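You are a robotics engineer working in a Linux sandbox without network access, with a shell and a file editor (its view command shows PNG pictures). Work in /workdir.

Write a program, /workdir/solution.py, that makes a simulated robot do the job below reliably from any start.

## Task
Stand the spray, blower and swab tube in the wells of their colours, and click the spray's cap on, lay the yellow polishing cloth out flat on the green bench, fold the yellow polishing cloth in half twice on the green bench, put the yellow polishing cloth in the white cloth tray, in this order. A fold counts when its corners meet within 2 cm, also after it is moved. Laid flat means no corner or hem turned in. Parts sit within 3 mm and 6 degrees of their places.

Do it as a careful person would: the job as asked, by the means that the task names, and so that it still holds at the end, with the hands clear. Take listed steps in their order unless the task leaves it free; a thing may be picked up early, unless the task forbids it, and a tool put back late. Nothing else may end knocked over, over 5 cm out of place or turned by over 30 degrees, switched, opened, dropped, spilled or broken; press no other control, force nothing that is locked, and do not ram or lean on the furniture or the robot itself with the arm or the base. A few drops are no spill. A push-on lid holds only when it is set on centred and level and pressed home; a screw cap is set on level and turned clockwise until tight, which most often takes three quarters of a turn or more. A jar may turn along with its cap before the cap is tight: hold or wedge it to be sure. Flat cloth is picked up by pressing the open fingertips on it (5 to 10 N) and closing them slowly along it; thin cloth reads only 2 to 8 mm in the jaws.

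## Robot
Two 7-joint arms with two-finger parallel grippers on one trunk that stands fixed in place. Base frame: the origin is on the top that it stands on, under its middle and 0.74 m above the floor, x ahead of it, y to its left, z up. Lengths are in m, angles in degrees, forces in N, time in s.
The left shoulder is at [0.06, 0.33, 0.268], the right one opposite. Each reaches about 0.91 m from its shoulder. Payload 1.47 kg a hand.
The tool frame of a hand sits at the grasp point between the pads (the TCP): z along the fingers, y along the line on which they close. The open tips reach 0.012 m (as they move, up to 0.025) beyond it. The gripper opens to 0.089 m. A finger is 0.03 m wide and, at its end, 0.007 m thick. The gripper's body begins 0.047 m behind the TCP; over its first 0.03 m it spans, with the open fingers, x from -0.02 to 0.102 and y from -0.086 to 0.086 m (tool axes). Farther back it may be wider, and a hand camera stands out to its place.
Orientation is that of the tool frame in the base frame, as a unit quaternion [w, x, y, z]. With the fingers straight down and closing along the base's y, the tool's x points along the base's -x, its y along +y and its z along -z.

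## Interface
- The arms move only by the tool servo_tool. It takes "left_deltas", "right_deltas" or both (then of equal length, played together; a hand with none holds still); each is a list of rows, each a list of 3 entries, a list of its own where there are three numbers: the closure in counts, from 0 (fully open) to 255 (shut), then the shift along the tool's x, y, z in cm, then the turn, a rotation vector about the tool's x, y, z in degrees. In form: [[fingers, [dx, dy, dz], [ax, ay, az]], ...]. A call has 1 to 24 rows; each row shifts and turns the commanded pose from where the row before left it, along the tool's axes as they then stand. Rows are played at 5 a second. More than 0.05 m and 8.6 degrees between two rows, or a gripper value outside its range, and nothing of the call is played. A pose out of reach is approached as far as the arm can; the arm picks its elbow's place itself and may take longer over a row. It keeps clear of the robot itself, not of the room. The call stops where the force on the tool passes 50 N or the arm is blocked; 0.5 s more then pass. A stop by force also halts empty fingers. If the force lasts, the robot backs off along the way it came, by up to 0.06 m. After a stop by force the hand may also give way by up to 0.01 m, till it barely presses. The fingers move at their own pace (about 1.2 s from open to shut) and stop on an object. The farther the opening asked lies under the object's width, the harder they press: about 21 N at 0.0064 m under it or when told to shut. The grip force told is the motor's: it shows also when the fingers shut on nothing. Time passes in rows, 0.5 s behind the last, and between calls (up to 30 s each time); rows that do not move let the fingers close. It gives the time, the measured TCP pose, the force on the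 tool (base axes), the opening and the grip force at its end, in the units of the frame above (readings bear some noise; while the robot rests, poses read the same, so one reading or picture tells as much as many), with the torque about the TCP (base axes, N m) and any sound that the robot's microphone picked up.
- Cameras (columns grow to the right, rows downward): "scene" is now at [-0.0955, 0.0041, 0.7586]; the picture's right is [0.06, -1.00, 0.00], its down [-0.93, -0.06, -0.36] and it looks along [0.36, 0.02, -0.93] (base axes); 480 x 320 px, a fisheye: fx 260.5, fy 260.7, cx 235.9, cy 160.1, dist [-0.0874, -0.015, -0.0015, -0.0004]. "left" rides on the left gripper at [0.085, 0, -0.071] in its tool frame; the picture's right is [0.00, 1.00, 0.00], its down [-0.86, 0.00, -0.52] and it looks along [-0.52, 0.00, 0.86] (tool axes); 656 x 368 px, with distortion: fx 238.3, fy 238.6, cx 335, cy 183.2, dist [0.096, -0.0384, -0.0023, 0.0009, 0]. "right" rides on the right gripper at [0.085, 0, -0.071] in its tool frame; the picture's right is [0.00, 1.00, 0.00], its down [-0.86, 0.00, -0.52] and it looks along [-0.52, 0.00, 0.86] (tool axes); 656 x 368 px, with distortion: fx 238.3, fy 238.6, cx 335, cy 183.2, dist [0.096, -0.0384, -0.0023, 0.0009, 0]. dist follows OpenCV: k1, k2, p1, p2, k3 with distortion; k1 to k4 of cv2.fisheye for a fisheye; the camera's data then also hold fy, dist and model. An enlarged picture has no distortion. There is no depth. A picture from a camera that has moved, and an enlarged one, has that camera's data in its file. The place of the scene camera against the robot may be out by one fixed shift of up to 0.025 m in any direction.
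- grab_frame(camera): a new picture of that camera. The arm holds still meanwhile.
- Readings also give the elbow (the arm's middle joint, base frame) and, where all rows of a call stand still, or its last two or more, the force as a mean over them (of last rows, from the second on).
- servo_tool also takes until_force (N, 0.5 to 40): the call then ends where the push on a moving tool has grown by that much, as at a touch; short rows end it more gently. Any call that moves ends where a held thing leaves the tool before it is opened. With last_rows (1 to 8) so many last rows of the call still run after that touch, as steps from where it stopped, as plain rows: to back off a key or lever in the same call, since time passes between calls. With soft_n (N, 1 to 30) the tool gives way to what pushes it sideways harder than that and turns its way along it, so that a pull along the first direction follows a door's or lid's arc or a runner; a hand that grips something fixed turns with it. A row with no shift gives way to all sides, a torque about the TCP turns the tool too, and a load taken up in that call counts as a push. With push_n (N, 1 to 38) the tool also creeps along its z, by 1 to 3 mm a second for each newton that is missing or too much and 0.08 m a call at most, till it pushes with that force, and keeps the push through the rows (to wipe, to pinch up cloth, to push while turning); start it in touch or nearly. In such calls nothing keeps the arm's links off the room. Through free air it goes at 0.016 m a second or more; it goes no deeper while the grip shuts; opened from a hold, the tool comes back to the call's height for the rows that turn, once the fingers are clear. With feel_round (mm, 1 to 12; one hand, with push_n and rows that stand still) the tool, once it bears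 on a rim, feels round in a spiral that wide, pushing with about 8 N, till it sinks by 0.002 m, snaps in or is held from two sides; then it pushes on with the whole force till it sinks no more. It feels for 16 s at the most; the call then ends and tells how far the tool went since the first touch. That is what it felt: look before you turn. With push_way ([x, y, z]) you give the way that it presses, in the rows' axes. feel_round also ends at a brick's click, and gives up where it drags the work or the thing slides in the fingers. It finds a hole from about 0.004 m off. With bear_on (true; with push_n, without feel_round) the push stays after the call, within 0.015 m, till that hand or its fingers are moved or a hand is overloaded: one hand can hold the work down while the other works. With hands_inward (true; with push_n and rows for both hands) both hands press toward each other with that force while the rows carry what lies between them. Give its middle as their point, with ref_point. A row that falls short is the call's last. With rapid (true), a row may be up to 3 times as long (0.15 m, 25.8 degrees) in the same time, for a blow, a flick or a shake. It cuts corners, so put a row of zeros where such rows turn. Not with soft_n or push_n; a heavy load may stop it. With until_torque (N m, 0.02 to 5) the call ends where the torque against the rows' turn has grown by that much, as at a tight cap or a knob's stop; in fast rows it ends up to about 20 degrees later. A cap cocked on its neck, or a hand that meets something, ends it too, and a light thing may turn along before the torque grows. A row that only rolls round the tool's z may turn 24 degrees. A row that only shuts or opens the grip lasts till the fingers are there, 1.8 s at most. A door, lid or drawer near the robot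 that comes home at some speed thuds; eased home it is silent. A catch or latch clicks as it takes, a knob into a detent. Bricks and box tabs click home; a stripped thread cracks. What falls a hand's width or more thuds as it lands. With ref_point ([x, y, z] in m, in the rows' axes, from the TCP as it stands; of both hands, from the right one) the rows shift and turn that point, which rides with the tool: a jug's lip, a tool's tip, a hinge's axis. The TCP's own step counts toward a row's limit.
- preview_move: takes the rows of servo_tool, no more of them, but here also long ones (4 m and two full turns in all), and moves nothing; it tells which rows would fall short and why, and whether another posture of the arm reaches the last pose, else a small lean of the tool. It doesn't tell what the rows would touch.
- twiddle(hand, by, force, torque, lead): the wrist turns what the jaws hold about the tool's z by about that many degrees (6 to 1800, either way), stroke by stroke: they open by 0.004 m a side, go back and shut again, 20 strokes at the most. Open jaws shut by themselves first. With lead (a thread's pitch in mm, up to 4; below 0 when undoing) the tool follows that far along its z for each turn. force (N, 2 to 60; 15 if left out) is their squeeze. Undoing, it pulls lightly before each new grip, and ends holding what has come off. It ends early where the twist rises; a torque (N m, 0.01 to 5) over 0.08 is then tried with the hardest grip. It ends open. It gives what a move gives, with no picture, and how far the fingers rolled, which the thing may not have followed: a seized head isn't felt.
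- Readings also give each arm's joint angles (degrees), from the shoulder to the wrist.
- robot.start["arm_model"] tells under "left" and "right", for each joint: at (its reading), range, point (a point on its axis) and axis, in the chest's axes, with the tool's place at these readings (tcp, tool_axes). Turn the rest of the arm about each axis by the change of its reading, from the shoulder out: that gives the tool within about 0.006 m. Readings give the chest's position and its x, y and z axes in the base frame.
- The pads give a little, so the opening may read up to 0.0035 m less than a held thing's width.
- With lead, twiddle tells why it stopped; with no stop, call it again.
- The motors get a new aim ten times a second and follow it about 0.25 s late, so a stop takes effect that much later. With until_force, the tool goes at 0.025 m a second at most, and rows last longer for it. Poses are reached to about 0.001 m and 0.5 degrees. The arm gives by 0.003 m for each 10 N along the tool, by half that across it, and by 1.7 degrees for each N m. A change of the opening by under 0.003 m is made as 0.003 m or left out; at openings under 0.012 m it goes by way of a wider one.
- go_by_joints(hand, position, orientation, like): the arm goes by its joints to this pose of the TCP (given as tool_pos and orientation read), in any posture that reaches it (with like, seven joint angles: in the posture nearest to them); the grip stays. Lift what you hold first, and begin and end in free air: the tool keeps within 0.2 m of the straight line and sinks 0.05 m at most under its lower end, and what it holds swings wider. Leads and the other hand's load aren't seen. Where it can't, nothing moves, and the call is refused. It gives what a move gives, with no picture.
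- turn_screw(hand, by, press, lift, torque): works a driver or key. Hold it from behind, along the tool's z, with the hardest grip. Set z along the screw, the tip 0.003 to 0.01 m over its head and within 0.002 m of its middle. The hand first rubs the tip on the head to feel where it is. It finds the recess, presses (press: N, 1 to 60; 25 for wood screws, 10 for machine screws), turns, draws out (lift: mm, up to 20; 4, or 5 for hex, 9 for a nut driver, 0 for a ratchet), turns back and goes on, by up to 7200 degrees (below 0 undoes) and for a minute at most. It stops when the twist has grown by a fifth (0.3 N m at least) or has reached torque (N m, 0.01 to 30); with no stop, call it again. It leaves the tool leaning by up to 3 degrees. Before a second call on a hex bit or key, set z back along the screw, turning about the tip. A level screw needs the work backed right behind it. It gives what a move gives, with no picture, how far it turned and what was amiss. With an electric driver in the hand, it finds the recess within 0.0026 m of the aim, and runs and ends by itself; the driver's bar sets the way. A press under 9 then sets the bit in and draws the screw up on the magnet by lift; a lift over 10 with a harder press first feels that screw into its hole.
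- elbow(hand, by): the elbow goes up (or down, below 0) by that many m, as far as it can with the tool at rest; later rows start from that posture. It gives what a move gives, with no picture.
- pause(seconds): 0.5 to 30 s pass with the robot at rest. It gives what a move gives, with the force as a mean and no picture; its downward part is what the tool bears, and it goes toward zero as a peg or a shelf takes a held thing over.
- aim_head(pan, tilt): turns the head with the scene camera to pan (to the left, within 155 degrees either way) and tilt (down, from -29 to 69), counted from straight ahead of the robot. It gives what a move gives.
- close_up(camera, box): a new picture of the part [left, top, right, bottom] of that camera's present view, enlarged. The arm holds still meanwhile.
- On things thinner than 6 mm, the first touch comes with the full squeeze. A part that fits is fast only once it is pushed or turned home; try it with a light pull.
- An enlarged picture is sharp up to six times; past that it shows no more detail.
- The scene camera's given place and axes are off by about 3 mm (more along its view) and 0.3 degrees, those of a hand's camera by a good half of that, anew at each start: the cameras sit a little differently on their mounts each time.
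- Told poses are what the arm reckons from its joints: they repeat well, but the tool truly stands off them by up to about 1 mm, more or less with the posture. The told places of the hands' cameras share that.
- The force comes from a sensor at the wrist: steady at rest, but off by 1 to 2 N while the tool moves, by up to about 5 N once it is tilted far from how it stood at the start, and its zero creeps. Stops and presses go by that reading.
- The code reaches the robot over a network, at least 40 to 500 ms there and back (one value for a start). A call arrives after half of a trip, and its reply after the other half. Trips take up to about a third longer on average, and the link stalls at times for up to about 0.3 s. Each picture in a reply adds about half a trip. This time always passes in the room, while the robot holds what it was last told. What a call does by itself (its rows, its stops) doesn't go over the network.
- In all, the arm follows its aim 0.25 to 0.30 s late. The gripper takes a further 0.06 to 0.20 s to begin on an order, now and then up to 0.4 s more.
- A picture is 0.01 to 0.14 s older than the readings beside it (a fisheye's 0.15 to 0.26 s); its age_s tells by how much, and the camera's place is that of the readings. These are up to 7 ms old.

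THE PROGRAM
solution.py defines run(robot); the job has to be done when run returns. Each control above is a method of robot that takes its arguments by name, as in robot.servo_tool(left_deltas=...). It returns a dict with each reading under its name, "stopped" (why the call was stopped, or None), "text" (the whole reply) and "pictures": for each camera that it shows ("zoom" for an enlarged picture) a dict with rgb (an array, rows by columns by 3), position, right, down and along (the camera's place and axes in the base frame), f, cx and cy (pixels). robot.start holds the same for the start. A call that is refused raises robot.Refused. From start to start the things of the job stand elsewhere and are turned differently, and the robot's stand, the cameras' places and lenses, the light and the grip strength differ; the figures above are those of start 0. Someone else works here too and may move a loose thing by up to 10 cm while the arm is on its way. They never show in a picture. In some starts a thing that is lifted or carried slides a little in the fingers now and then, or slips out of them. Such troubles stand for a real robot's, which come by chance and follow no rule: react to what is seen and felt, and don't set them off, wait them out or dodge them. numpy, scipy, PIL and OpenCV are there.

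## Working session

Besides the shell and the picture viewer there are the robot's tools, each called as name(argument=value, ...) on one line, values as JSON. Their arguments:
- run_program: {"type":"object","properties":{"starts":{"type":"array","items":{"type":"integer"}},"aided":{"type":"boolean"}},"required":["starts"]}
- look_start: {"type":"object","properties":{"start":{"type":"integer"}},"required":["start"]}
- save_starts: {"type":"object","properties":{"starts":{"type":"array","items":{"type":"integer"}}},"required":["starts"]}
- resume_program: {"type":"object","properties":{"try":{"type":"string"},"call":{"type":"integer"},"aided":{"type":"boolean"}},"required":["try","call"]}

Start 0 reads:
clock: 0.0
left_tool_pos: [0.4618, 0.0306, 0.3202]
left_orientation: [0.001, 0.0, 1.0, 0.0]
left_wrist_force: [0.0, 0.0, 0.0]
left_torque: [0.0, 0.0, 0.0]
left_width: 0.0888
left_finger_force: 0.0
left_joint angles: [26.5, 4.3, 10.7, 96.8, -0.8, 78.9, -142.7]
left_elbow: [0.1212, 0.289, 0.556]
right_tool_pos: [0.456, -0.3725, 0.2645]
right_orientation: [0.0, 0.0, 1.0, 0.0]
right_wrist_force: [0.0, 0.0, 0.0]
right_torque: [0.0, 0.0, 0.0]
right_width: 0.0888
right_finger_force: 0.1
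right_joint angles: [-58.2, -22.3, 45.5, 125.9, 16.6, 71.0, 159.5]
right_elbow: [0.0508, -0.245, 0.553]
chest position: [-0.0002, 0.0002, 0.2679]
chest axes: [[1.0, 0.0, 0.0], [0.0, 1.0, 0.0], [0.0, 0.0, 1.0]]
head pan, tilt: [3.6, 69.0]
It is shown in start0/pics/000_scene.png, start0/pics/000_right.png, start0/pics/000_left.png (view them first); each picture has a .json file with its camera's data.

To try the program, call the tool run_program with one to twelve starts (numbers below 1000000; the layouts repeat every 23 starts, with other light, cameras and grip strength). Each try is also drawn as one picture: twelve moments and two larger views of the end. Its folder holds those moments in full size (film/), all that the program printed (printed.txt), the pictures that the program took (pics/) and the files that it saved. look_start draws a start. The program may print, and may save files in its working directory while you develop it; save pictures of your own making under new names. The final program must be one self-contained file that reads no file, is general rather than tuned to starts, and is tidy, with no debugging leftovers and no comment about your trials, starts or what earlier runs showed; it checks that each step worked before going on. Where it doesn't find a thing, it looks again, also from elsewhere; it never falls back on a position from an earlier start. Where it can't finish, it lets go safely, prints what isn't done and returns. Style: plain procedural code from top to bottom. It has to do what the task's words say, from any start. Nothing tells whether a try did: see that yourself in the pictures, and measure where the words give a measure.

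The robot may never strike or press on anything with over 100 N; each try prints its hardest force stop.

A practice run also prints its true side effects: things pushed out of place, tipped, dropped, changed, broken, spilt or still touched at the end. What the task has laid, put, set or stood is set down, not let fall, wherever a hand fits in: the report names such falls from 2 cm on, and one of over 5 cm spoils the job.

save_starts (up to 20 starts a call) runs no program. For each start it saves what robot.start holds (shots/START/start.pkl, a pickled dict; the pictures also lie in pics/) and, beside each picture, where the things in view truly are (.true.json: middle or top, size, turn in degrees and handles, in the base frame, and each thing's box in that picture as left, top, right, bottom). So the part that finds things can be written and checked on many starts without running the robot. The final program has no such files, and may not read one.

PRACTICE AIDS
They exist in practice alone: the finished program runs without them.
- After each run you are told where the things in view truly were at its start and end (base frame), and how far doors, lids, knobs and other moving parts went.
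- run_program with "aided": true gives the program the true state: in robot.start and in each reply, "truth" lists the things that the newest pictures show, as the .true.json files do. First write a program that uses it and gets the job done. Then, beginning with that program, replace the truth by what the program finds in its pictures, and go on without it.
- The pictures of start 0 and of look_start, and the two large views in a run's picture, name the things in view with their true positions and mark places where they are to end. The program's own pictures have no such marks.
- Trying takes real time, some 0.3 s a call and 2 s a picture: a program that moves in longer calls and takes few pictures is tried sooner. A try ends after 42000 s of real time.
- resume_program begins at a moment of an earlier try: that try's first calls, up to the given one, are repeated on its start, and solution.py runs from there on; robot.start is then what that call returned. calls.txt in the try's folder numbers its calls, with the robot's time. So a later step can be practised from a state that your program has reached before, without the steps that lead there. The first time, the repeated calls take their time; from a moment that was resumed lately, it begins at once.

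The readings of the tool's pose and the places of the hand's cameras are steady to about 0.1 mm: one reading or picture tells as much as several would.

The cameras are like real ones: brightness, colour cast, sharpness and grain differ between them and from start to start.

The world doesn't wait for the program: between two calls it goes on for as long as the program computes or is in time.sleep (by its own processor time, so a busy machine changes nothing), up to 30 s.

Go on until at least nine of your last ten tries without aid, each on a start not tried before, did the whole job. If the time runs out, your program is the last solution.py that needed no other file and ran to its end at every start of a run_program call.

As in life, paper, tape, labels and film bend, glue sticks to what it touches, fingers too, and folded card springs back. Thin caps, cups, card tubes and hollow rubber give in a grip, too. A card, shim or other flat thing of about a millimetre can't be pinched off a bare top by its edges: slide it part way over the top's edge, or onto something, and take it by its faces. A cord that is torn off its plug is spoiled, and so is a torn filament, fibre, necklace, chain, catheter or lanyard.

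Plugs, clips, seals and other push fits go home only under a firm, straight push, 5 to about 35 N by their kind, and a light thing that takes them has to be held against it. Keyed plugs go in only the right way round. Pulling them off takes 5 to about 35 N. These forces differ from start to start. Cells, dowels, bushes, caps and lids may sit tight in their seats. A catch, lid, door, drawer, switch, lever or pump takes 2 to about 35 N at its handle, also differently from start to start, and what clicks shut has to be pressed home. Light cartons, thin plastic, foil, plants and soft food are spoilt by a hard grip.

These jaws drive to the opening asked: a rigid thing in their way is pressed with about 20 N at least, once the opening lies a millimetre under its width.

```bash
cd /workdir; ls -laR . | head -50; cat start0/pics/*.json; nproc; free -g; python3 -c "import cv2, numpy, scipy; print(cv2.__version__, numpy.__version__, scipy.__version__)"; python3 --version; pip list 2>/dev/null
```

```text
.:
total 16
drwxr-xr-x  4 agent agent 4096 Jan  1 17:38 .
drwxr-xr-x 22 root  root  4096 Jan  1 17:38 ..
drwxr-xr-x  2 agent agent 4096 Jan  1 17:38 pics
drwxr-xr-x  3 agent agent 4096 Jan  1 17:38 start0

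./pics:
total 8
drwxr-xr-x 2 agent agent 4096 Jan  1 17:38 .
drwxr-xr-x 4 agent agent 4096 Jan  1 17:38 ..

./start0:
total 12
drwxr-xr-x 3 agent agent 4096 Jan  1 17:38 .
drwxr-xr-x 4 agent agent 4096 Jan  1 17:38 ..
drwxr-xr-x 2 agent agent 4096 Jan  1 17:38 pics

./start0/pics:
total 820
drwxr-xr-x 2 agent agent   4096 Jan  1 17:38 .
drwxr-xr-x 3 agent agent   4096 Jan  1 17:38 ..
-rw-r--r-- 1 agent agent    273 Jan  1  1970 000_left.json
-rw-r--r-- 1 agent agent 300657 Jan  1  1970 000_left.png
-rw-r--r-- 1 agent agent    274 Jan  1  1970 000_right.json
-rw-r--r-- 1 agent agent 271640 Jan  1  1970 000_right.png
-rw-r--r-- 1 agent agent    274 Jan  1  1970 000_scene.json
-rw-r--r-- 1 agent agent 238248 Jan  1  1970 000_scene.png
{"position": [0.3763, 0.0304, 0.3921], "right": [0.0001, 1.0, 0.0004], "down": [0.8551, -0.0003, 0.5184], "along": [0.5184, 0.0003, -0.8552], "f": 238.3, "cx": 335.0, "cy": 183.2, "fy": 238.6, "dist": [0.096, -0.0384, -0.0023, 0.0009, 0], "model": "radial", "age_s": 0.028}{"position": [0.3707, -0.3721, 0.3357], "right": [0.0001, 1.0, 0.0004], "down": [0.8559, -0.0003, 0.5172], "along": [0.5172, 0.0003, -0.8559], "f": 238.3, "cx": 335.0, "cy": 183.2, "fy": 238.6, "dist": [0.096, -0.0384, -0.0023, 0.0009, 0], "model": "radial", "age_s": 0.048}{"position": [-0.0955, 0.0041, 0.7586], "right": [0.0635, -0.998, 0.0], "down": [-0.9316, -0.0592, -0.3587], "along": [0.358, 0.0228, -0.9335], "f": 260.5, "cx": 235.9, "cy": 160.1, "fy": 260.7, "dist": [-0.0874, -0.015, -0.0015, -0.0004], "model": "fisheye", "age_s": 0.22}2
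               total        used        free      shared  buff/cache   available
Mem:               3           0           3           0           0           3
Swap:              0           0           0
4.12.0 2.3.5 1.16.1
Python 3.13.15
```

View /workdir/start0/pics/000_scene.png

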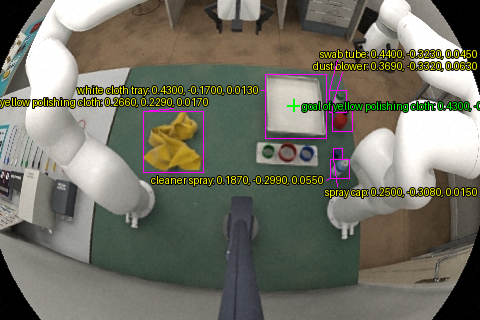

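View /workdir/start0/pics/000_right.png

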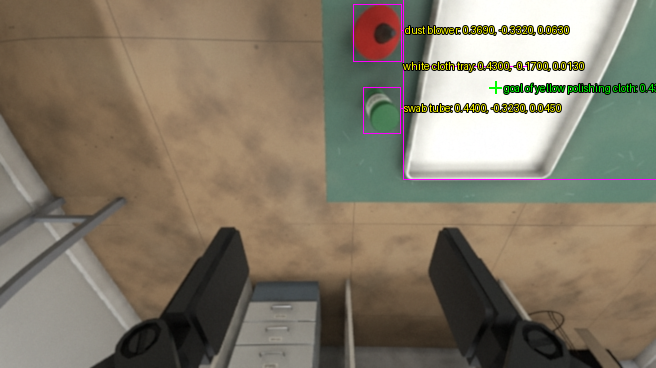

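View /workdir/start0/pics/000_left.png

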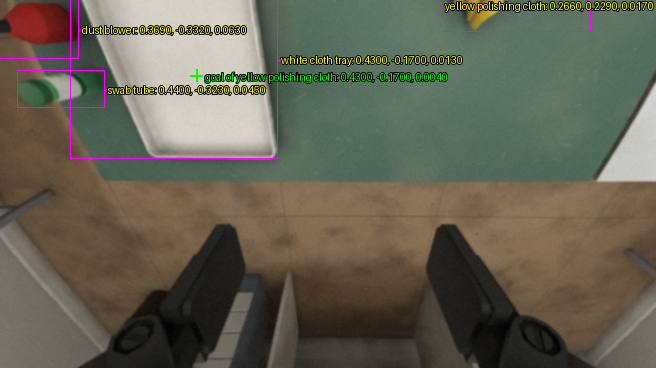

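save_starts(starts=[0,1,2,3,4,5,6,7,8,9,10,11])

```text
shots/0: start.pkl, pics/000_scene.true.json, pics/000_right.true.json, pics/000_left.true.json
shots/1: start.pkl, pics/000_scene.true.json, pics/000_right.true.json, pics/000_left.true.json
shots/2: start.pkl, pics/000_scene.true.json, pics/000_right.true.json, pics/000_left.true.json
shots/3: start.pkl, pics/000_scene.true.json, pics/000_right.true.json, pics/000_left.true.json
shots/4: start.pkl, pics/000_scene.true.json, pics/000_right.true.json, pics/000_left.true.json
shots/5: start.pkl, pics/000_scene.true.json, pics/000_right.true.json, pics/000_left.true.json
shots/6: start.pkl, pics/000_scene.true.json, pics/000_right.true.json, pics/000_left.true.json
shots/7: start.pkl, pics/000_scene.true.json, pics/000_right.true.json, pics/000_left.true.json
shots/8: start.pkl, pics/000_scene.true.json, pics/000_right.true.json, pics/000_left.true.json
shots/9: start.pkl, pics/000_scene.true.json, pics/000_right.true.json, pics/000_left.true.json
shots/10: start.pkl, pics/000_scene.true.json, pics/000_right.true.json, pics/000_left.true.json
shots/11: start.pkl, pics/000_scene.true.json, pics/000_right.true.json, pics/000_left.true.json
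```

look_start(start=1)

```text
clock: 0.0
left_tool_pos: [0.4544, 0.0897, 0.2657]
left_orientation: [0.001, 0.001, 1.0, 0.0]
left_wrist_force: [0.0, 0.0, 0.0]
left_torque: [0.0, 0.0, 0.0]
left_width: 0.0888
left_finger_force: 0.1
left_joint angles: [28.4, -2.8, 2.9, 113.9, 0.1, 68.9, -148.8]
left_elbow: [0.092, 0.31, 0.5633]
right_tool_pos: [0.4136, -0.286, 0.3548]
right_orientation: [0.0, 0.001, 1.0, 0.0]
right_wrist_force: [0.0, 0.0, 0.0]
right_torque: [0.0, 0.0, 0.0]
right_width: 0.0888
right_finger_force: 0.1
right_joint angles: [86.3, -48.6, -49.1, 116.1, -35.0, 98.6, -137.0]
right_elbow: [0.0871, -0.5289, 0.4881]
chest position: [-0.0002, 0.0001, 0.268]
chest axes: [[1.0, -0.0002, 0.0], [0.0002, 1.0, 0.0], [0.0, 0.0, 1.0]]
head pan, tilt: [26.7, 68.8]
pictures: runs/002_start1/pics/000_scene.png, runs/002_start1/pics/000_right.png, runs/002_start1/pics/000_left.png
```

save_starts(starts=[12,13,14,15,16,17,18,19,20,21,22])

```text
shots/12: start.pkl, pics/000_scene.true.json, pics/000_right.true.json, pics/000_left.true.json
shots/13: start.pkl, pics/000_scene.true.json, pics/000_right.true.json, pics/000_left.true.json
shots/14: start.pkl, pics/000_scene.true.json, pics/000_right.true.json, pics/000_left.true.json
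shots/15: start.pkl, pics/000_scene.true.json, pics/000_right.true.json, pics/000_left.true.json
shots/16: start.pkl, pics/000_scene.true.json, pics/000_right.true.json, pics/000_left.true.json
shots/17: start.pkl, pics/000_scene.true.json, pics/000_right.true.json, pics/000_left.true.json
shots/18: start.pkl, pics/000_scene.true.json, pics/000_right.true.json, pics/000_left.true.json
shots/19: start.pkl, pics/000_scene.true.json, pics/000_right.true.json, pics/000_left.true.json
shots/20: start.pkl, pics/000_scene.true.json, pics/000_right.true.json, pics/000_left.true.json
shots/21: start.pkl, pics/000_scene.true.json, pics/000_right.true.json, pics/000_left.true.json
shots/22: start.pkl, pics/000_scene.true.json, pics/000_right.true.json, pics/000_left.true.json
```

```bash
cd /workdir; ls shots/0 shots/0/pics; cat shots/0/pics/000_scene.true.json; echo; python3 -c "
import pickle
s=pickle.load(open('shots/0/start.pkl','rb'))
for k,v in s.items():
    if k=='pictures':
        for c,p in v.items(): print(c,{a:(b.shape if a=='rgb' else b) for a,b in p.items()})
    else: print(k,repr(v))
"
```

```text
shots/0:
pics
start.pkl

shots/0/pics:
000_left.json
000_left.png
000_left.true.json
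000_right.json
000_right.png
000_right.true.json
000_scene.json
000_scene.png
000_scene.true.json
{"time_s": 0.0, "things": [{"name": "cleaner spray", "centre": [0.187, -0.299, 0.055], "size": [0.034, 0.034, 0.11], "yaw": -18.0, "tilt": 0, "foot_top_z": [0.0, 0.11], "box": [330, 159, 349, 178]}, {"name": "dust blower", "centre": [0.369, -0.332, 0.063], "size": [0.046, 0.046, 0.125], "yaw": -144.0, "tilt": 0, "foot_top_z": [0.0, 0.125], "box": [332, 105, 352, 131]}, {"name": "swab tube", "centre": [0.44, -0.323, 0.045], "size": [0.03, 0.03, 0.09], "yaw": -63.0, "tilt": 0, "foot_top_z": [0.0, 0.09], "box": [329, 90, 346, 112]}, {"name": "spray cap", "centre": [0.25, -0.308, 0.015], "size": [0.027, 0.027, 0.03], "yaw": 83.0, "tilt": 0, "foot_top_z": [0.0, 0.03], "box": [333, 148, 342, 159]}, {"name": "yellow polishing cloth", "centre": [0.266, 0.229, 0.017], "corners": [[0.375, 0.208, 0.018], [0.296, 0.308, 0.031], [0.203, 0.335, 0.002], [0.173, 0.137, 0.001]], "top_z": 0.059, "own_corners": [[0.305, 0.191, 0.001], [0.375, 0.208, 0.018], [0.203, 0.335, 0.002], [0.173, 0.137, 0.001]], "lies_open": 0.25, "box": [143, 111, 203, 172]}, {"name": "green bench", "top": [0.21, 0.05, 0.0], "size": [0.86, 0.78], "yaw": 90.0}, {"name": "white cloth tray", "top": [0.43, -0.17, 0.004], "size": [0.192, 0.232], "yaw": 90.0}, {"name": "white cloth tray", "centre": [0.43, -0.17, 0.013], "size": [0.2, 0.24, 0.025], "yaw": 90.0, "tilt": 0, "foot_top_z": [0.0, 0.025], "box": [265, 74, 326, 138]}]}
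stopped None
text 'clock: 0.0\nleft_tool_pos: [0.4618, 0.0306, 0.3202]\nleft_orientation: [0.001, 0.0, 1.0, 0.0]\nleft_wrist_force: [0.0, 0.0, 0.0]\nleft_torque: [0.0, 0.0, 0.0]\nleft_width: 0.0888\nleft_finger_force: 0.0\nleft_joint angles: [26.5, 4.3, 10.7, 96.8, -0.8, 78.9, -142.7]\nleft_elbow: [0.1212, 0.289, 0.556]\nright_tool_pos: [0.456, -0.3725, 0.2645]\nright_orientation: [0.0, 0.0, 1.0, 0.0]\nright_wrist_force: [0.0, 0.0, 0.0]\nright_torque: [0.0, 0.0, 0.0]\nright_width: 0.0888\nright_finger_force: 0.1\nright_joint angles: [-58.2, -22.3, 45.5, 125.9, 16.6, 71.0, 159.5]\nright_elbow: [0.0508, -0.245, 0.553]\nchest position: [-0.0002, 0.0002, 0.2679]\nchest axes: [[1.0, 0.0, 0.0], [0.0, 1.0, 0.0], [0.0, 0.0, 1.0]]\nhead pan, tilt: [3.6, 69.0]'
clock 0.0
left_tool_pos [0.4618, 0.0306, 0.3202]
left_orientation [0.001, 0.0, 1.0, 0.0]
left_wrist_force [0.0, 0.0, 0.0]
left_torque [0.0, 0.0, 0.0]
left_width 0.0888
left_finger_force 0.0
left_joint angles [26.5, 4.3, 10.7, 96.8, -0.8, 78.9, -142.7]
left_elbow [0.1212, 0.289, 0.556]
right_tool_pos [0.456, -0.3725, 0.2645]
right_orientation [0.0, 0.0, 1.0, 0.0]
right_wrist_force [0.0, 0.0, 0.0]
right_torque [0.0, 0.0, 0.0]
right_width 0.0888
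right_finger_force 0.1
right_joint angles [-58.2, -22.3, 45.5, 125.9, 16.6, 71.0, 159.5]
right_elbow [0.0508, -0.245, 0.553]
chest position [-0.0002, 0.0002, 0.2679]
chest axes [[1.0, 0.0, 0.0], [0.0, 1.0, 0.0], [0.0, 0.0, 1.0]]
head pan, tilt [3.6, 69.0]
scene {'position': array([-0.0955,  0.0041,  0.7586]), 'right': array([ 0.0635, -0.998 ,  0.    ]), 'down': array([-0.9316, -0.0592, -0.3587]), 'along': array([ 0.358 ,  0.0228, -0.9335]), 'f': 260.5, 'cx': 235.9, 'cy': 160.1, 'fy': 260.7, 'dist': array([-0.0874, -0.015 , -0.0015, -0.0004]), 'model': 'fisheye', 'age_s': 0.22, 'rgb': (320, 480, 3)}
right {'position': array([ 0.3707, -0.3721,  0.3357]), 'right': array([1.e-04, 1.e+00, 4.e-04]), 'down': array([ 8.559e-01, -3.000e-04,  5.172e-01]), 'along': array([ 5.172e-01,  3.000e-04, -8.559e-01]), 'f': 238.3, 'cx': 335.0, 'cy': 183.2, 'fy': 238.6, 'dist': array([ 0.096 , -0.0384, -0.0023,  0.0009,  0.    ]), 'model': 'radial', 'age_s': 0.048, 'rgb': (368, 656, 3)}
left {'position': array([0.3763, 0.0304, 0.3921]), 'right': array([1.e-04, 1.e+00, 4.e-04]), 'down': array([ 8.551e-01, -3.000e-04,  5.184e-01]), 'along': array([ 5.184e-01,  3.000e-04, -8.552e-01]), 'f': 238.3, 'cx': 335.0, 'cy': 183.2, 'fy': 238.6, 'dist': array([ 0.096 , -0.0384, -0.0023,  0.0009,  0.    ]), 'model': 'radial', 'age_s': 0.028, 'rgb': (368, 656, 3)}
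arm_model {'left': {'at': [26.54, 4.27, 10.66, 96.83, -0.83, 78.92, -142.67], 'range': [[-175.0, 175.0], [-116.0, 118.0], [-175.0, 175.0], [-3.0, 181.0], [-175.0, 175.0], [-95.0, 178.0], [-175.0, 175.0]], 'point': [[0.06, 0.33, 0.0], [0.06, 0.33, 0.0], [0.0795, 0.3203, 0.2922], [0.1212, 0.2886, 0.2884], [0.401, 0.0766, 0.299], [0.401, 0.0766, 0.299], [0.4615, 0.0305, 0.202]], 'axis': [[0.0, 0.0, -1.0], [0.4468, 0.8946, 0.0], [-0.0666, 0.0333, -0.9972], [0.6041, 0.7968, -0.0138], [-0.7806, 0.5951, 0.1912], [0.6064, 0.7952, 0.0004], [-0.0011, 0.0003, 1.0]], 'slides': [False, False, False, False, False, False, False], 'tcp': [0.4617, 0.0305, 0.0522], 'tool_axes': [[-1.0, 0.0, -0.0011], [0.0, 1.0, -0.0003], [0.0011, -0.0003, -1.0]]}, 'right': {'at': [-58.24, -22.32, 45.51, 125.89, 16.64, 70.96, 159.47], 'range': [[-175.0, 175.0], [-116.0, 118.0], [-175.0, 175.0], [-3.0, 181.0], [-175.0, 175.0], [-95.0, 178.0], [-175.0, 175.0]], 'point': [[0.06, -0.33, 0.0], [0.06, -0.33, 0.0], [0.0014, -0.2354, 0.2711], [0.0512, -0.2446, 0.2851], [0.3848, -0.3459, 0.2434], [0.3848, -0.3459, 0.2434], [0.4559, -0.3726, 0.1463]], 'axis': [[0.0, 0.0, 1.0], [0.8502, 0.5264, 0.0], [-0.1999, 0.3229, 0.9251], [0.2485, 0.93, -0.2709], [0.8851, -0.3316, -0.3266], [0.3508, 0.9365, -0.0003], [-0.0005, -0.0001, -1.0]], 'slides': [False, False, False, False, False, False, False], 'tcp': [0.4559, -0.3726, -0.0035], 'tool_axes': [[-1.0, 0.0001, 0.0005], [0.0001, 1.0, -0.0001], [-0.0005, -0.0001, -1.0]]}}
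```

View /workdir/runs/002_start1/pics/000_scene.png

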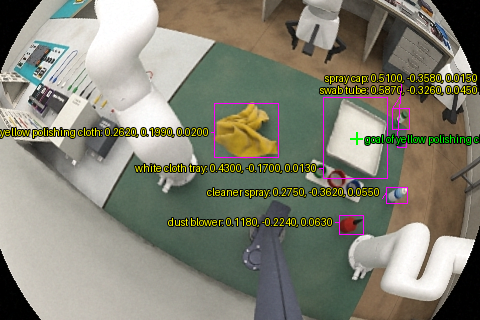

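```bash
cd /workdir; mkdir -p dev out; cat > dev/ov.py <<'E'
import pickle, json, numpy as np, cv2
ims=[]
for i in range(23):
    s=pickle.load(open(f'shots/{i}/start.pkl','rb'))
    im=s['pictures']['scene']['rgb'].copy()
    cv2.putText(im,str(i),(5,25),0,0.9,(255,255,0),2)
    ims.append(im)
    t={}
    for c in ['scene','left','right']:
        for th in json.load(open(f'shots/{i}/pics/000_{c}.true.json'))['things']:
            t[th['name']+('T' if 'top' in th else '')]=th
    f=lambda n: (t[n].get('centre',t[n].get('top'))[:2] if n in t else None)
    print(i,'spr',f('cleaner spray'),'blo',f('dust blower'),'swa',f('swab tube'),'cap',f('spray cap'),'tray',f('white cloth tray'),t['white cloth tray']['yaw'],'bench',f('green benchT'),t['green benchT']['yaw'],'cloth',f('yellow polishing cloth'),t['yellow polishing cloth']['lies_open'],t['yellow polishing cloth']['top_z'], set(t)-{'cleaner spray','dust blower','swab tube','spray cap','white cloth tray','white cloth trayT','green benchT','yellow polishing cloth'})
ims.append(np.zeros_like(ims[0]))
for k in range(2):
    rows=[np.hstack(ims[k*12+r*3:k*12+r*3+3]) for r in range(4)]
    cv2.imwrite(f'out/ov{k}.png',np.vstack(rows)[:,:,::-1])
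E
python3 dev/ov.py
```

```text
0 spr [0.187, -0.299] blo [0.369, -0.332] swa [0.44, -0.323] cap [0.25, -0.308] tray [0.43, -0.17] 90.0 bench [0.21, 0.05] 90.0 cloth [0.266, 0.229] 0.25 0.059 set()
1 spr [0.275, -0.362] blo [0.118, -0.224] swa [0.587, -0.326] cap [0.51, -0.358] tray [0.43, -0.17] 90.0 bench [0.21, 0.05] 90.0 cloth [0.262, 0.199] 0.23 0.072 set()
2 spr [0.204, -0.392] blo [0.295, -0.39] swa [0.532, -0.383] cap [0.069, -0.17] tray [0.43, -0.22] 90.0 bench [0.21, 0.0] 90.0 cloth [0.242, 0.122] 0.2 0.067 set()
3 spr [0.374, -0.37] blo [0.547, -0.373] swa [0.453, -0.38] cap [0.191, -0.333] tray [0.43, -0.22] 90.0 bench [0.21, 0.0] 90.0 cloth [0.308, 0.209] 0.25 0.066 set()
4 spr [0.206, -0.367] blo [0.444, -0.379] swa [0.188, -0.285] cap [0.548, -0.372] tray [0.43, -0.22] 90.0 bench [0.21, 0.0] 90.0 cloth [0.316, 0.126] 0.26 0.06 set()
5 spr [0.353, -0.315] blo [0.189, -0.307] swa [0.276, -0.327] cap [0.097, -0.135] tray [0.43, -0.17] 90.0 bench [0.21, 0.05] 90.0 cloth [0.328, 0.218] 0.22 0.063 set()
6 spr None blo [0.415, -0.375] swa [0.543, -0.376] cap [0.154, -0.214] tray [0.43, -0.22] 90.0 bench [0.21, 0.0] 90.0 cloth [0.298, 0.138] 0.25 0.062 set()
7 spr [0.221, -0.389] blo [0.318, -0.434] swa [0.41, -0.426] cap [0.473, -0.419] tray [0.38, -0.27] 90.0 bench [0.16, -0.05] 90.0 cloth [0.186, 0.088] 0.26 0.062 set()
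8 spr [0.206, -0.312] blo [0.328, -0.324] swa [0.465, -0.325] cap [0.138, -0.251] tray [0.43, -0.17] 90.0 bench [0.21, 0.05] 90.0 cloth [0.368, 0.213] 0.23 0.068 set()
9 spr [0.203, -0.342] blo [0.344, -0.393] swa [0.261, -0.39] cap [0.014, -0.199] tray [0.38, -0.22] 90.0 bench [0.16, 0.0] 90.0 cloth [0.216, 0.13] 0.24 0.065 {'door', 'door lever'}
10 spr [0.314, -0.363] blo [0.551, -0.38] swa [0.482, -0.378] cap [0.38, -0.385] tray [0.43, -0.22] 90.0 bench [0.21, 0.0] 90.0 cloth [0.341, 0.171] 0.26 0.063 set()
11 spr [0.148, -0.198] blo [0.388, -0.385] swa [0.521, -0.367] cap [0.249, -0.336] tray [0.43, -0.22] 90.0 bench [0.21, 0.0] 90.0 cloth [0.281, 0.202] 0.21 0.08 set()
12 spr [0.241, -0.262] blo [0.027, -0.126] swa [0.388, -0.328] cap [0.553, -0.341] tray [0.43, -0.17] 90.0 bench [0.21, 0.05] 90.0 cloth [0.362, 0.184] 0.22 0.074 set()
13 spr [0.143, -0.244] blo [0.244, -0.405] swa [0.5, -0.373] cap [0.353, -0.387] tray [0.43, -0.22] 90.0 bench [0.21, 0.0] 90.0 cloth [0.266, 0.172] 0.22 0.054 set()
14 spr [0.127, -0.211] blo [0.343, -0.366] swa [0.248, -0.36] cap [0.407, -0.37] tray [0.43, -0.22] 90.0 bench [0.21, 0.0] 90.0 cloth [0.314, 0.152] 0.25 0.065 set()
15 spr [0.407, -0.381] blo [0.265, -0.335] swa [0.572, -0.363] cap [0.152, -0.19] tray [0.43, -0.22] 90.0 bench [0.21, 0.0] 90.0 cloth [0.319, 0.168] 0.22 0.066 set()
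16 spr None blo [0.412, -0.403] swa [0.547, -0.364] cap [0.135, -0.233] tray [0.43, -0.22] 90.0 bench [0.21, 0.0] 90.0 cloth [0.25, 0.196] 0.25 0.065 set()
17 spr [0.101, -0.21] blo [0.357, -0.373] swa [0.201, -0.371] cap [0.261, -0.353] tray [0.43, -0.22] 90.0 bench [0.21, 0.0] 90.0 cloth [0.283, 0.134] 0.24 0.06 set()
18 spr [0.188, -0.338] blo [0.473, -0.451] swa [0.31, -0.411] cap [0.243, -0.44] tray [0.43, -0.27] 90.0 bench [0.21, -0.05] 90.0 cloth [0.316, 0.202] 0.23 0.063 {'door', 'door lever'}
19 spr [0.1, -0.163] blo [0.336, -0.329] swa [0.531, -0.327] cap [0.187, -0.33] tray [0.43, -0.17] 90.0 bench [0.21, 0.05] 90.0 cloth [0.355, 0.182] 0.27 0.059 set()
20 spr [0.547, -0.374] blo [0.441, -0.376] swa [0.255, -0.393] cap [0.327, -0.358] tray [0.43, -0.22] 90.0 bench [0.21, 0.0] 90.0 cloth [0.281, 0.141] 0.25 0.058 set()
21 spr [0.315, -0.373] blo [0.145, -0.223] swa [0.537, -0.401] cap [0.206, -0.355] tray [0.43, -0.22] 90.0 bench [0.21, 0.0] 90.0 cloth [0.302, 0.193] 0.24 0.064 set()
22 spr [0.569, -0.364] blo [0.422, -0.403] swa [0.178, -0.277] cap [0.501, -0.374] tray [0.43, -0.22] 90.0 bench [0.21, 0.0] 90.0 cloth [0.297, 0.14] 0.22 0.056 set()
```

View /workdir/out/ov0.png

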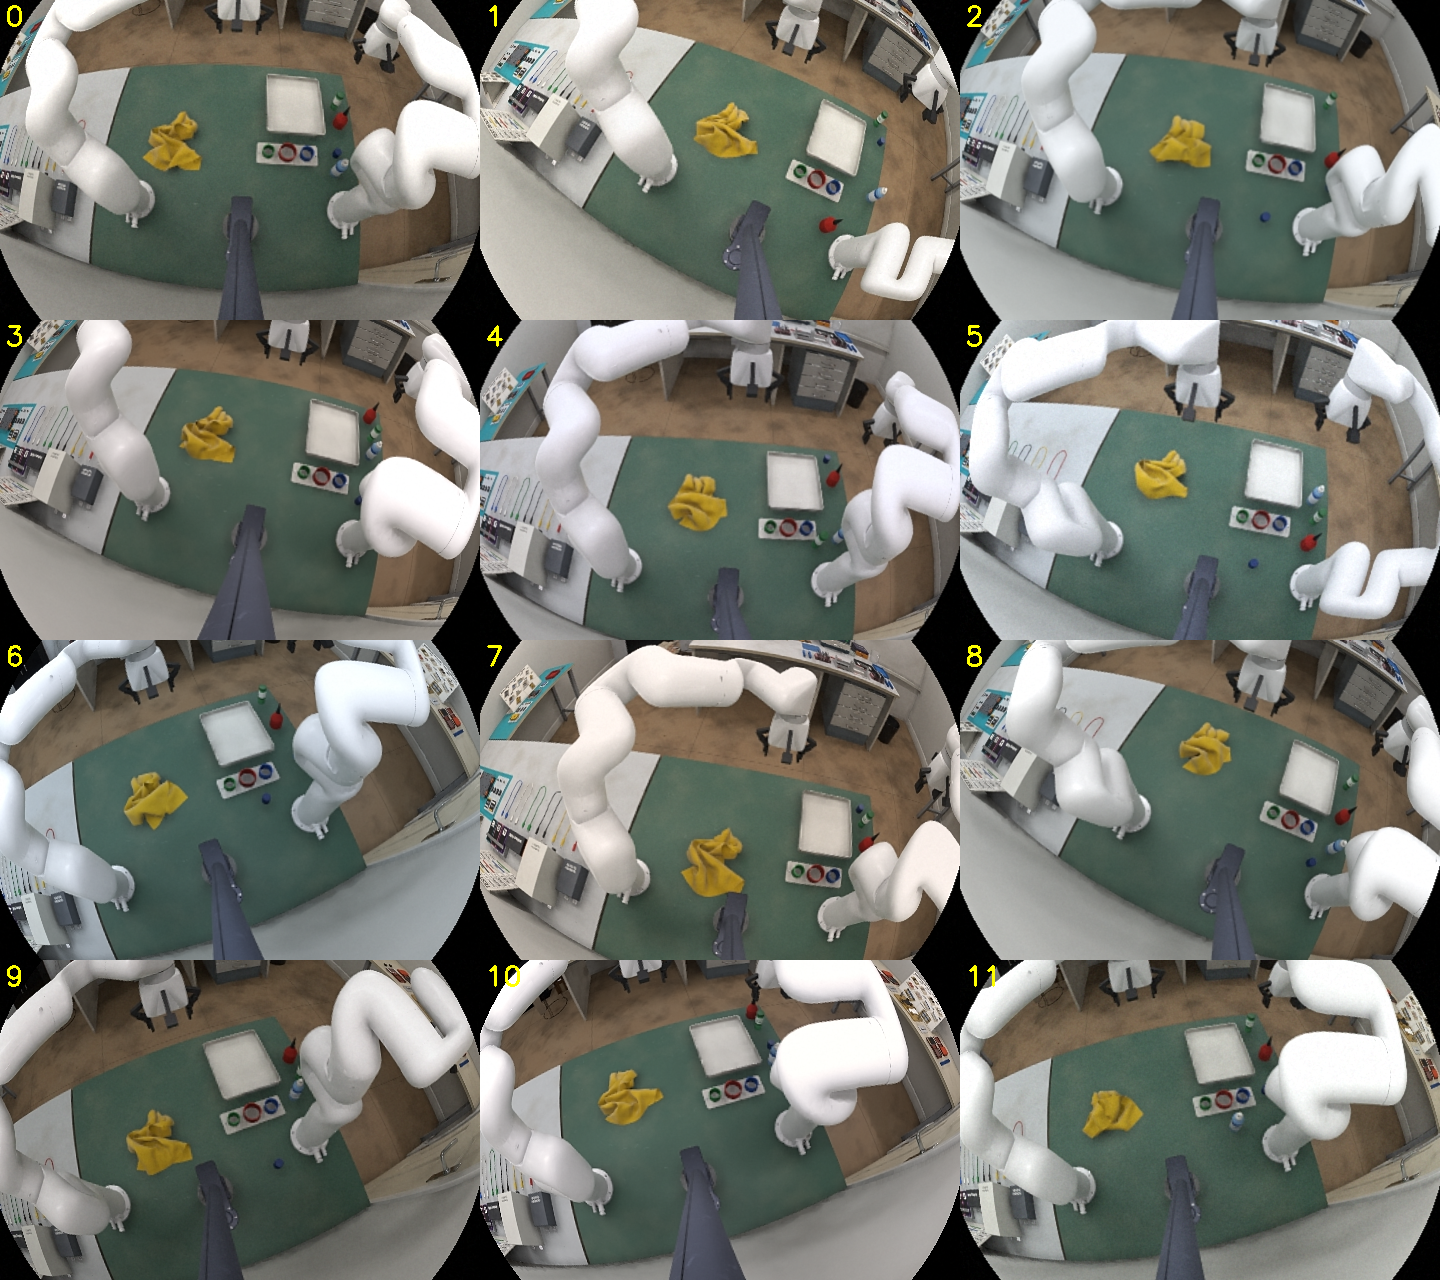

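View /workdir/out/ov1.png

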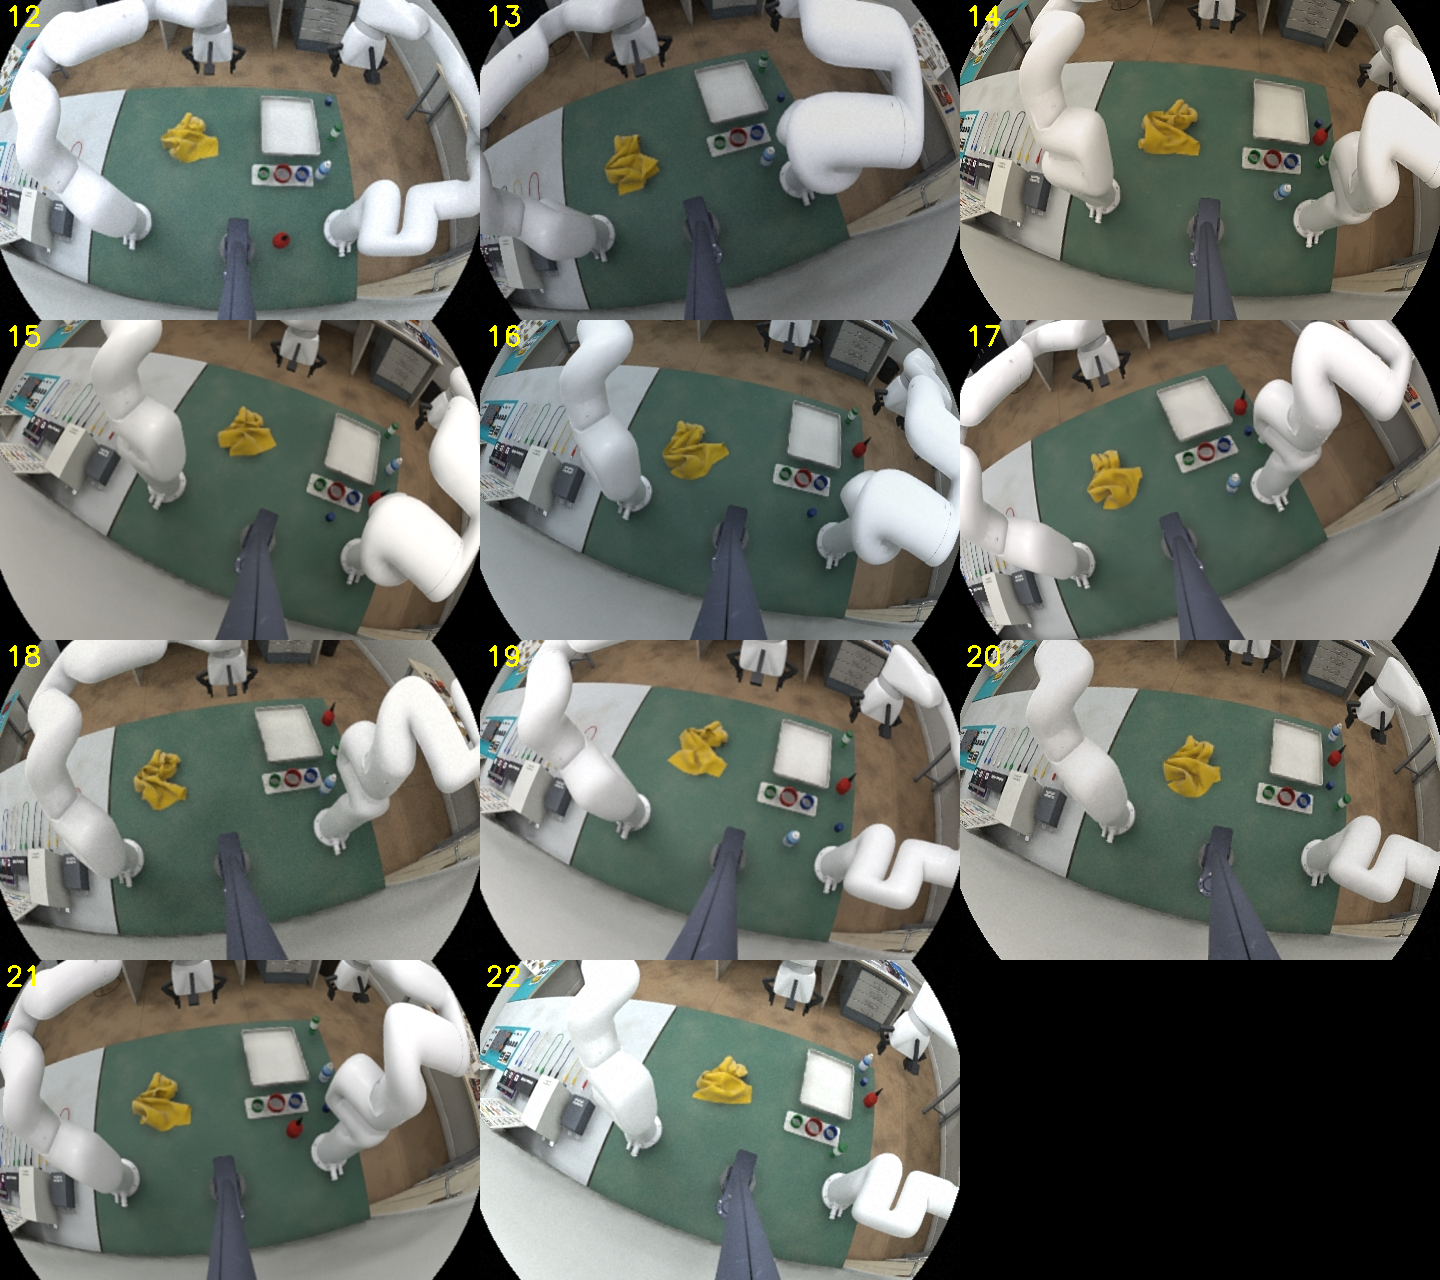

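```bash
cd /workdir; cat > solution.py <<'E'
import numpy as np, time, pickle
from scipy.spatial.transform import Rotation as Rot
DOWN=np.diag([-1.,1,-1])
def run(robot):
    st=robot.start
    def pose(r,h):
        q=r[h+'_orientation']; return np.array(r[h+'_tool_pos']), Rot.from_quat([q[1],q[2],q[3],q[0]]).as_matrix()
    def rows(r,h,p1,R1,g=0):
        p0,R0=pose(r,h); rv=Rot.from_matrix(R0.T@R1).as_rotvec()
        n=int(max(np.linalg.norm(p1-p0)/0.04,np.degrees(np.linalg.norm(rv))/8))+1
        out=[]
        for i in range(n):
            Ri=R0@Rot.from_rotvec(rv*i/n).as_matrix()
            out.append([g,list(Ri.T@(p1-p0)/n*100),list(np.degrees(rv)/n)])
        return out
    t=time.time()
    r=robot.close_up(camera='scene',box=[125,95,225,195]); print(r['text']); print({k:(v.shape if k=='rgb' else v) for k,v in r['pictures']['zoom'].items()}, time.time()-t)
    r=robot.close_up(camera='scene',box=[245,110,365,190]); print(r['text'], time.time()-t)
    r=st
    rw=rows(r,'right',np.array([0.40,-0.25,0.22]),DOWN)
    print(robot.preview_move(right_deltas=rw))
    r=robot.servo_tool(right_deltas=rw); print(r['text'],list(r),list(r.get('pictures',{})), time.time()-t)
    r=robot.servo_tool(left_deltas=rows(r,'left',np.array([0.36,0.22,0.25]),DOWN)); print(r['text'], time.time()-t)
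    r1=robot.grab_frame(camera='left'); print(r1['text'],list(r1), time.time()-t)
    r1=robot.grab_frame(camera='right'); print(time.time()-t)
    r1=robot.close_up(camera='right',box=[230,20,530,200]); print(r1['text'], time.time()-t)
    print({k:(v.shape if k=='rgb' else v) for k,v in r1['pictures']['zoom'].items()}, time.time()-t)
    r=robot.servo_tool(right_deltas=rows(r,'right',np.array([0.45,-0.12,0.14]),DOWN)); print(r['text'])
    r1=robot.grab_frame(camera='right'); print(time.time()-t)
    r=robot.pause(seconds=1); print(r['text'],time.time()-t)
    print(r.get('truth'))
E
```

```text
(no output)
```

run_program(starts=[0], aided=true)

```text
start 0: the program ran to its end; ended at 8 s after 11 calls; force stops 0; side effects: none; picture: runs/004_start0/film.png
truly, at the start (base frame, m): cleaner spray middle [0.187, -0.299, 0.055], turned -18.0 degrees; dust blower middle [0.369, -0.332, 0.063], turned -144.0 degrees; swab tube middle [0.44, -0.323, 0.045], turned -63.0 degrees; spray cap middle [0.25, -0.308, 0.015], turned 83.0 degrees; yellow polishing cloth middle [0.266, 0.229, 0.017], its own corners [[0.305, 0.191, 0.001], [0.375, 0.208, 0.018], [0.203, 0.335, 0.002], [0.173, 0.137, 0.001]], 25% lying open; green bench top [0.21, 0.05, 0.0], turned 90.0 degrees; white cloth tray top [0.43, -0.17, 0.004], turned 90.0 degrees; white cloth tray middle [0.43, -0.17, 0.013], turned 90.0 degrees
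truly, at the end (base frame, m): dust blower middle [0.369, -0.332, 0.063], turned -144.0 degrees; swab tube middle [0.44, -0.323, 0.045], turned -63.0 degrees; yellow polishing cloth middle [0.266, 0.229, 0.017], its own corners [[0.305, 0.191, 0.001], [0.375, 0.208, 0.018], [0.203, 0.335, 0.002], [0.173, 0.137, 0.001]], 25% lying open; green bench top [0.21, 0.05, 0.0], turned 90.0 degrees; white cloth tray top [0.43, -0.17, 0.004], turned 90.0 degrees; white cloth tray middle [0.43, -0.17, 0.013], turned 90.0 degrees
001, 0.0, 1.0, -0.001]
right_wrist_force: [0.1, -0.5, 0.0]
right_torque: [0.07, 0.02, 0.0]
right_width: 0.0888
right_finger_force: 0.1
right_joint angles: [-69.3, -46.7, 87.1, 126.4, 51.6, 67.9, 170.9]
right_elbow: [0.035, -0.1139, 0.4709]
right joints allow a turn about the tool's z of: [10.0, -360.0]
chest position: [-0.0002, 0.0002, 0.2679]
chest axes: [[1.0, 0.0001, 0.0], [-0.0001, 1.0, 0.0], [0.0, 0.0, 1.0]]
head pan, tilt: [3.6, 69.0]
9.081942319869995
clock: 7.8
left_tool_pos: [0.3597, 0.2195, 0.2498]
left_orientation: [0.001, 0.0, 1.0, 0.0]
left_wrist_force: [-0.1, -0.1, -0.2]
left_mean force: [0.06, -0.06, -0.08]
left_torque: [0.0, -0.02, 0.01]
left_width: 0.0888
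left_finger_force: 0.1
left_joint angles: [20.3, -30.7, -0.1, 141.7, 0.0, 69.0, -159.7]
left_elbow: [-0.038, 0.3661, 0.547]
right_tool_pos: [0.4499, -0.1192, 0.1397]
right_orientation: [0.0, 0.0, 1.0, 0.0]
right_wrist_force: [0.1, -0.3, -0.2]
right_mean force: [0.14, -0.31, -0.19]
right_torque: [0.05, 0.01, 0.0]
right_width: 0.0888
right_finger_force: 0.2
right_joint angles: [-69.2, -46.6, 87.0, 126.5, 51.6, 67.8, 170.9]
right_elbow: [0.0341, -0.1139, 0.471]
chest position: [-0.0002, 0.0002, 0.2679]
chest axes: [[1.0, 0.0, 0.0], [0.0, 1.0, 0.0], [0.0, 0.0, 1.0]]
head pan, tilt: [3.6, 69.0] 10.390071868896484
[{'name': 'cleaner spray', 'centre': [0.187, -0.299, 0.055], 'size': [0.034, 0.034, 0.11], 'yaw': -18.0, 'tilt': 0, 'foot_top_z': [0.0, 0.11]}, {'name': 'dust blower', 'centre': [0.369, -0.332, 0.063], 'size': [0.046, 0.046, 0.125], 'yaw': -144.0, 'tilt': 0, 'foot_top_z': [0.0, 0.125]}, {'name': 'swab tube', 'centre': [0.44, -0.323, 0.045], 'size': [0.03, 0.03, 0.09], 'yaw': -63.0, 'tilt': 0, 'foot_top_z': [0.0, 0.09]}, {'name': 'spray cap', 'centre': [0.25, -0.308, 0.015], 'size': [0.027, 0.027, 0.03], 'yaw': 83.0, 'tilt': 0, 'foot_top_z': [0.0, 0.03]}, {'name': 'yellow polishing cloth', 'centre': [0.266, 0.229, 0.017], 'corners': [[0.375, 0.208, 0.018], [0.296, 0.308, 0.031], [0.203, 0.335, 0.002], [0.173, 0.137, 0.001]], 'top_z': 0.059, 'own_corners': [[0.305, 0.191, 0.001], [0.375, 0.208, 0.018], [0.203, 0.335, 0.002], [0.173, 0.137, 0.001]], 'lies_open': 0.25}, {'name': 'green bench', 'top': [0.21, 0.05, 0.0], 'size': [0.86, 0.78], 'yaw': 90.0}, {'name': 'white cloth tray', 'top': [0.43, -0.17, 0.004], 'size': [0.192, 0.232], 'yaw': 90.0}, {'name': 'white cloth tray', 'centre': [0.43, -0.17, 0.013], 'size': [0.2, 0.24, 0.025], 'yaw': 90.0, 'tilt': 0, 'foot_top_z':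 [0.0, 0.025]}]
```

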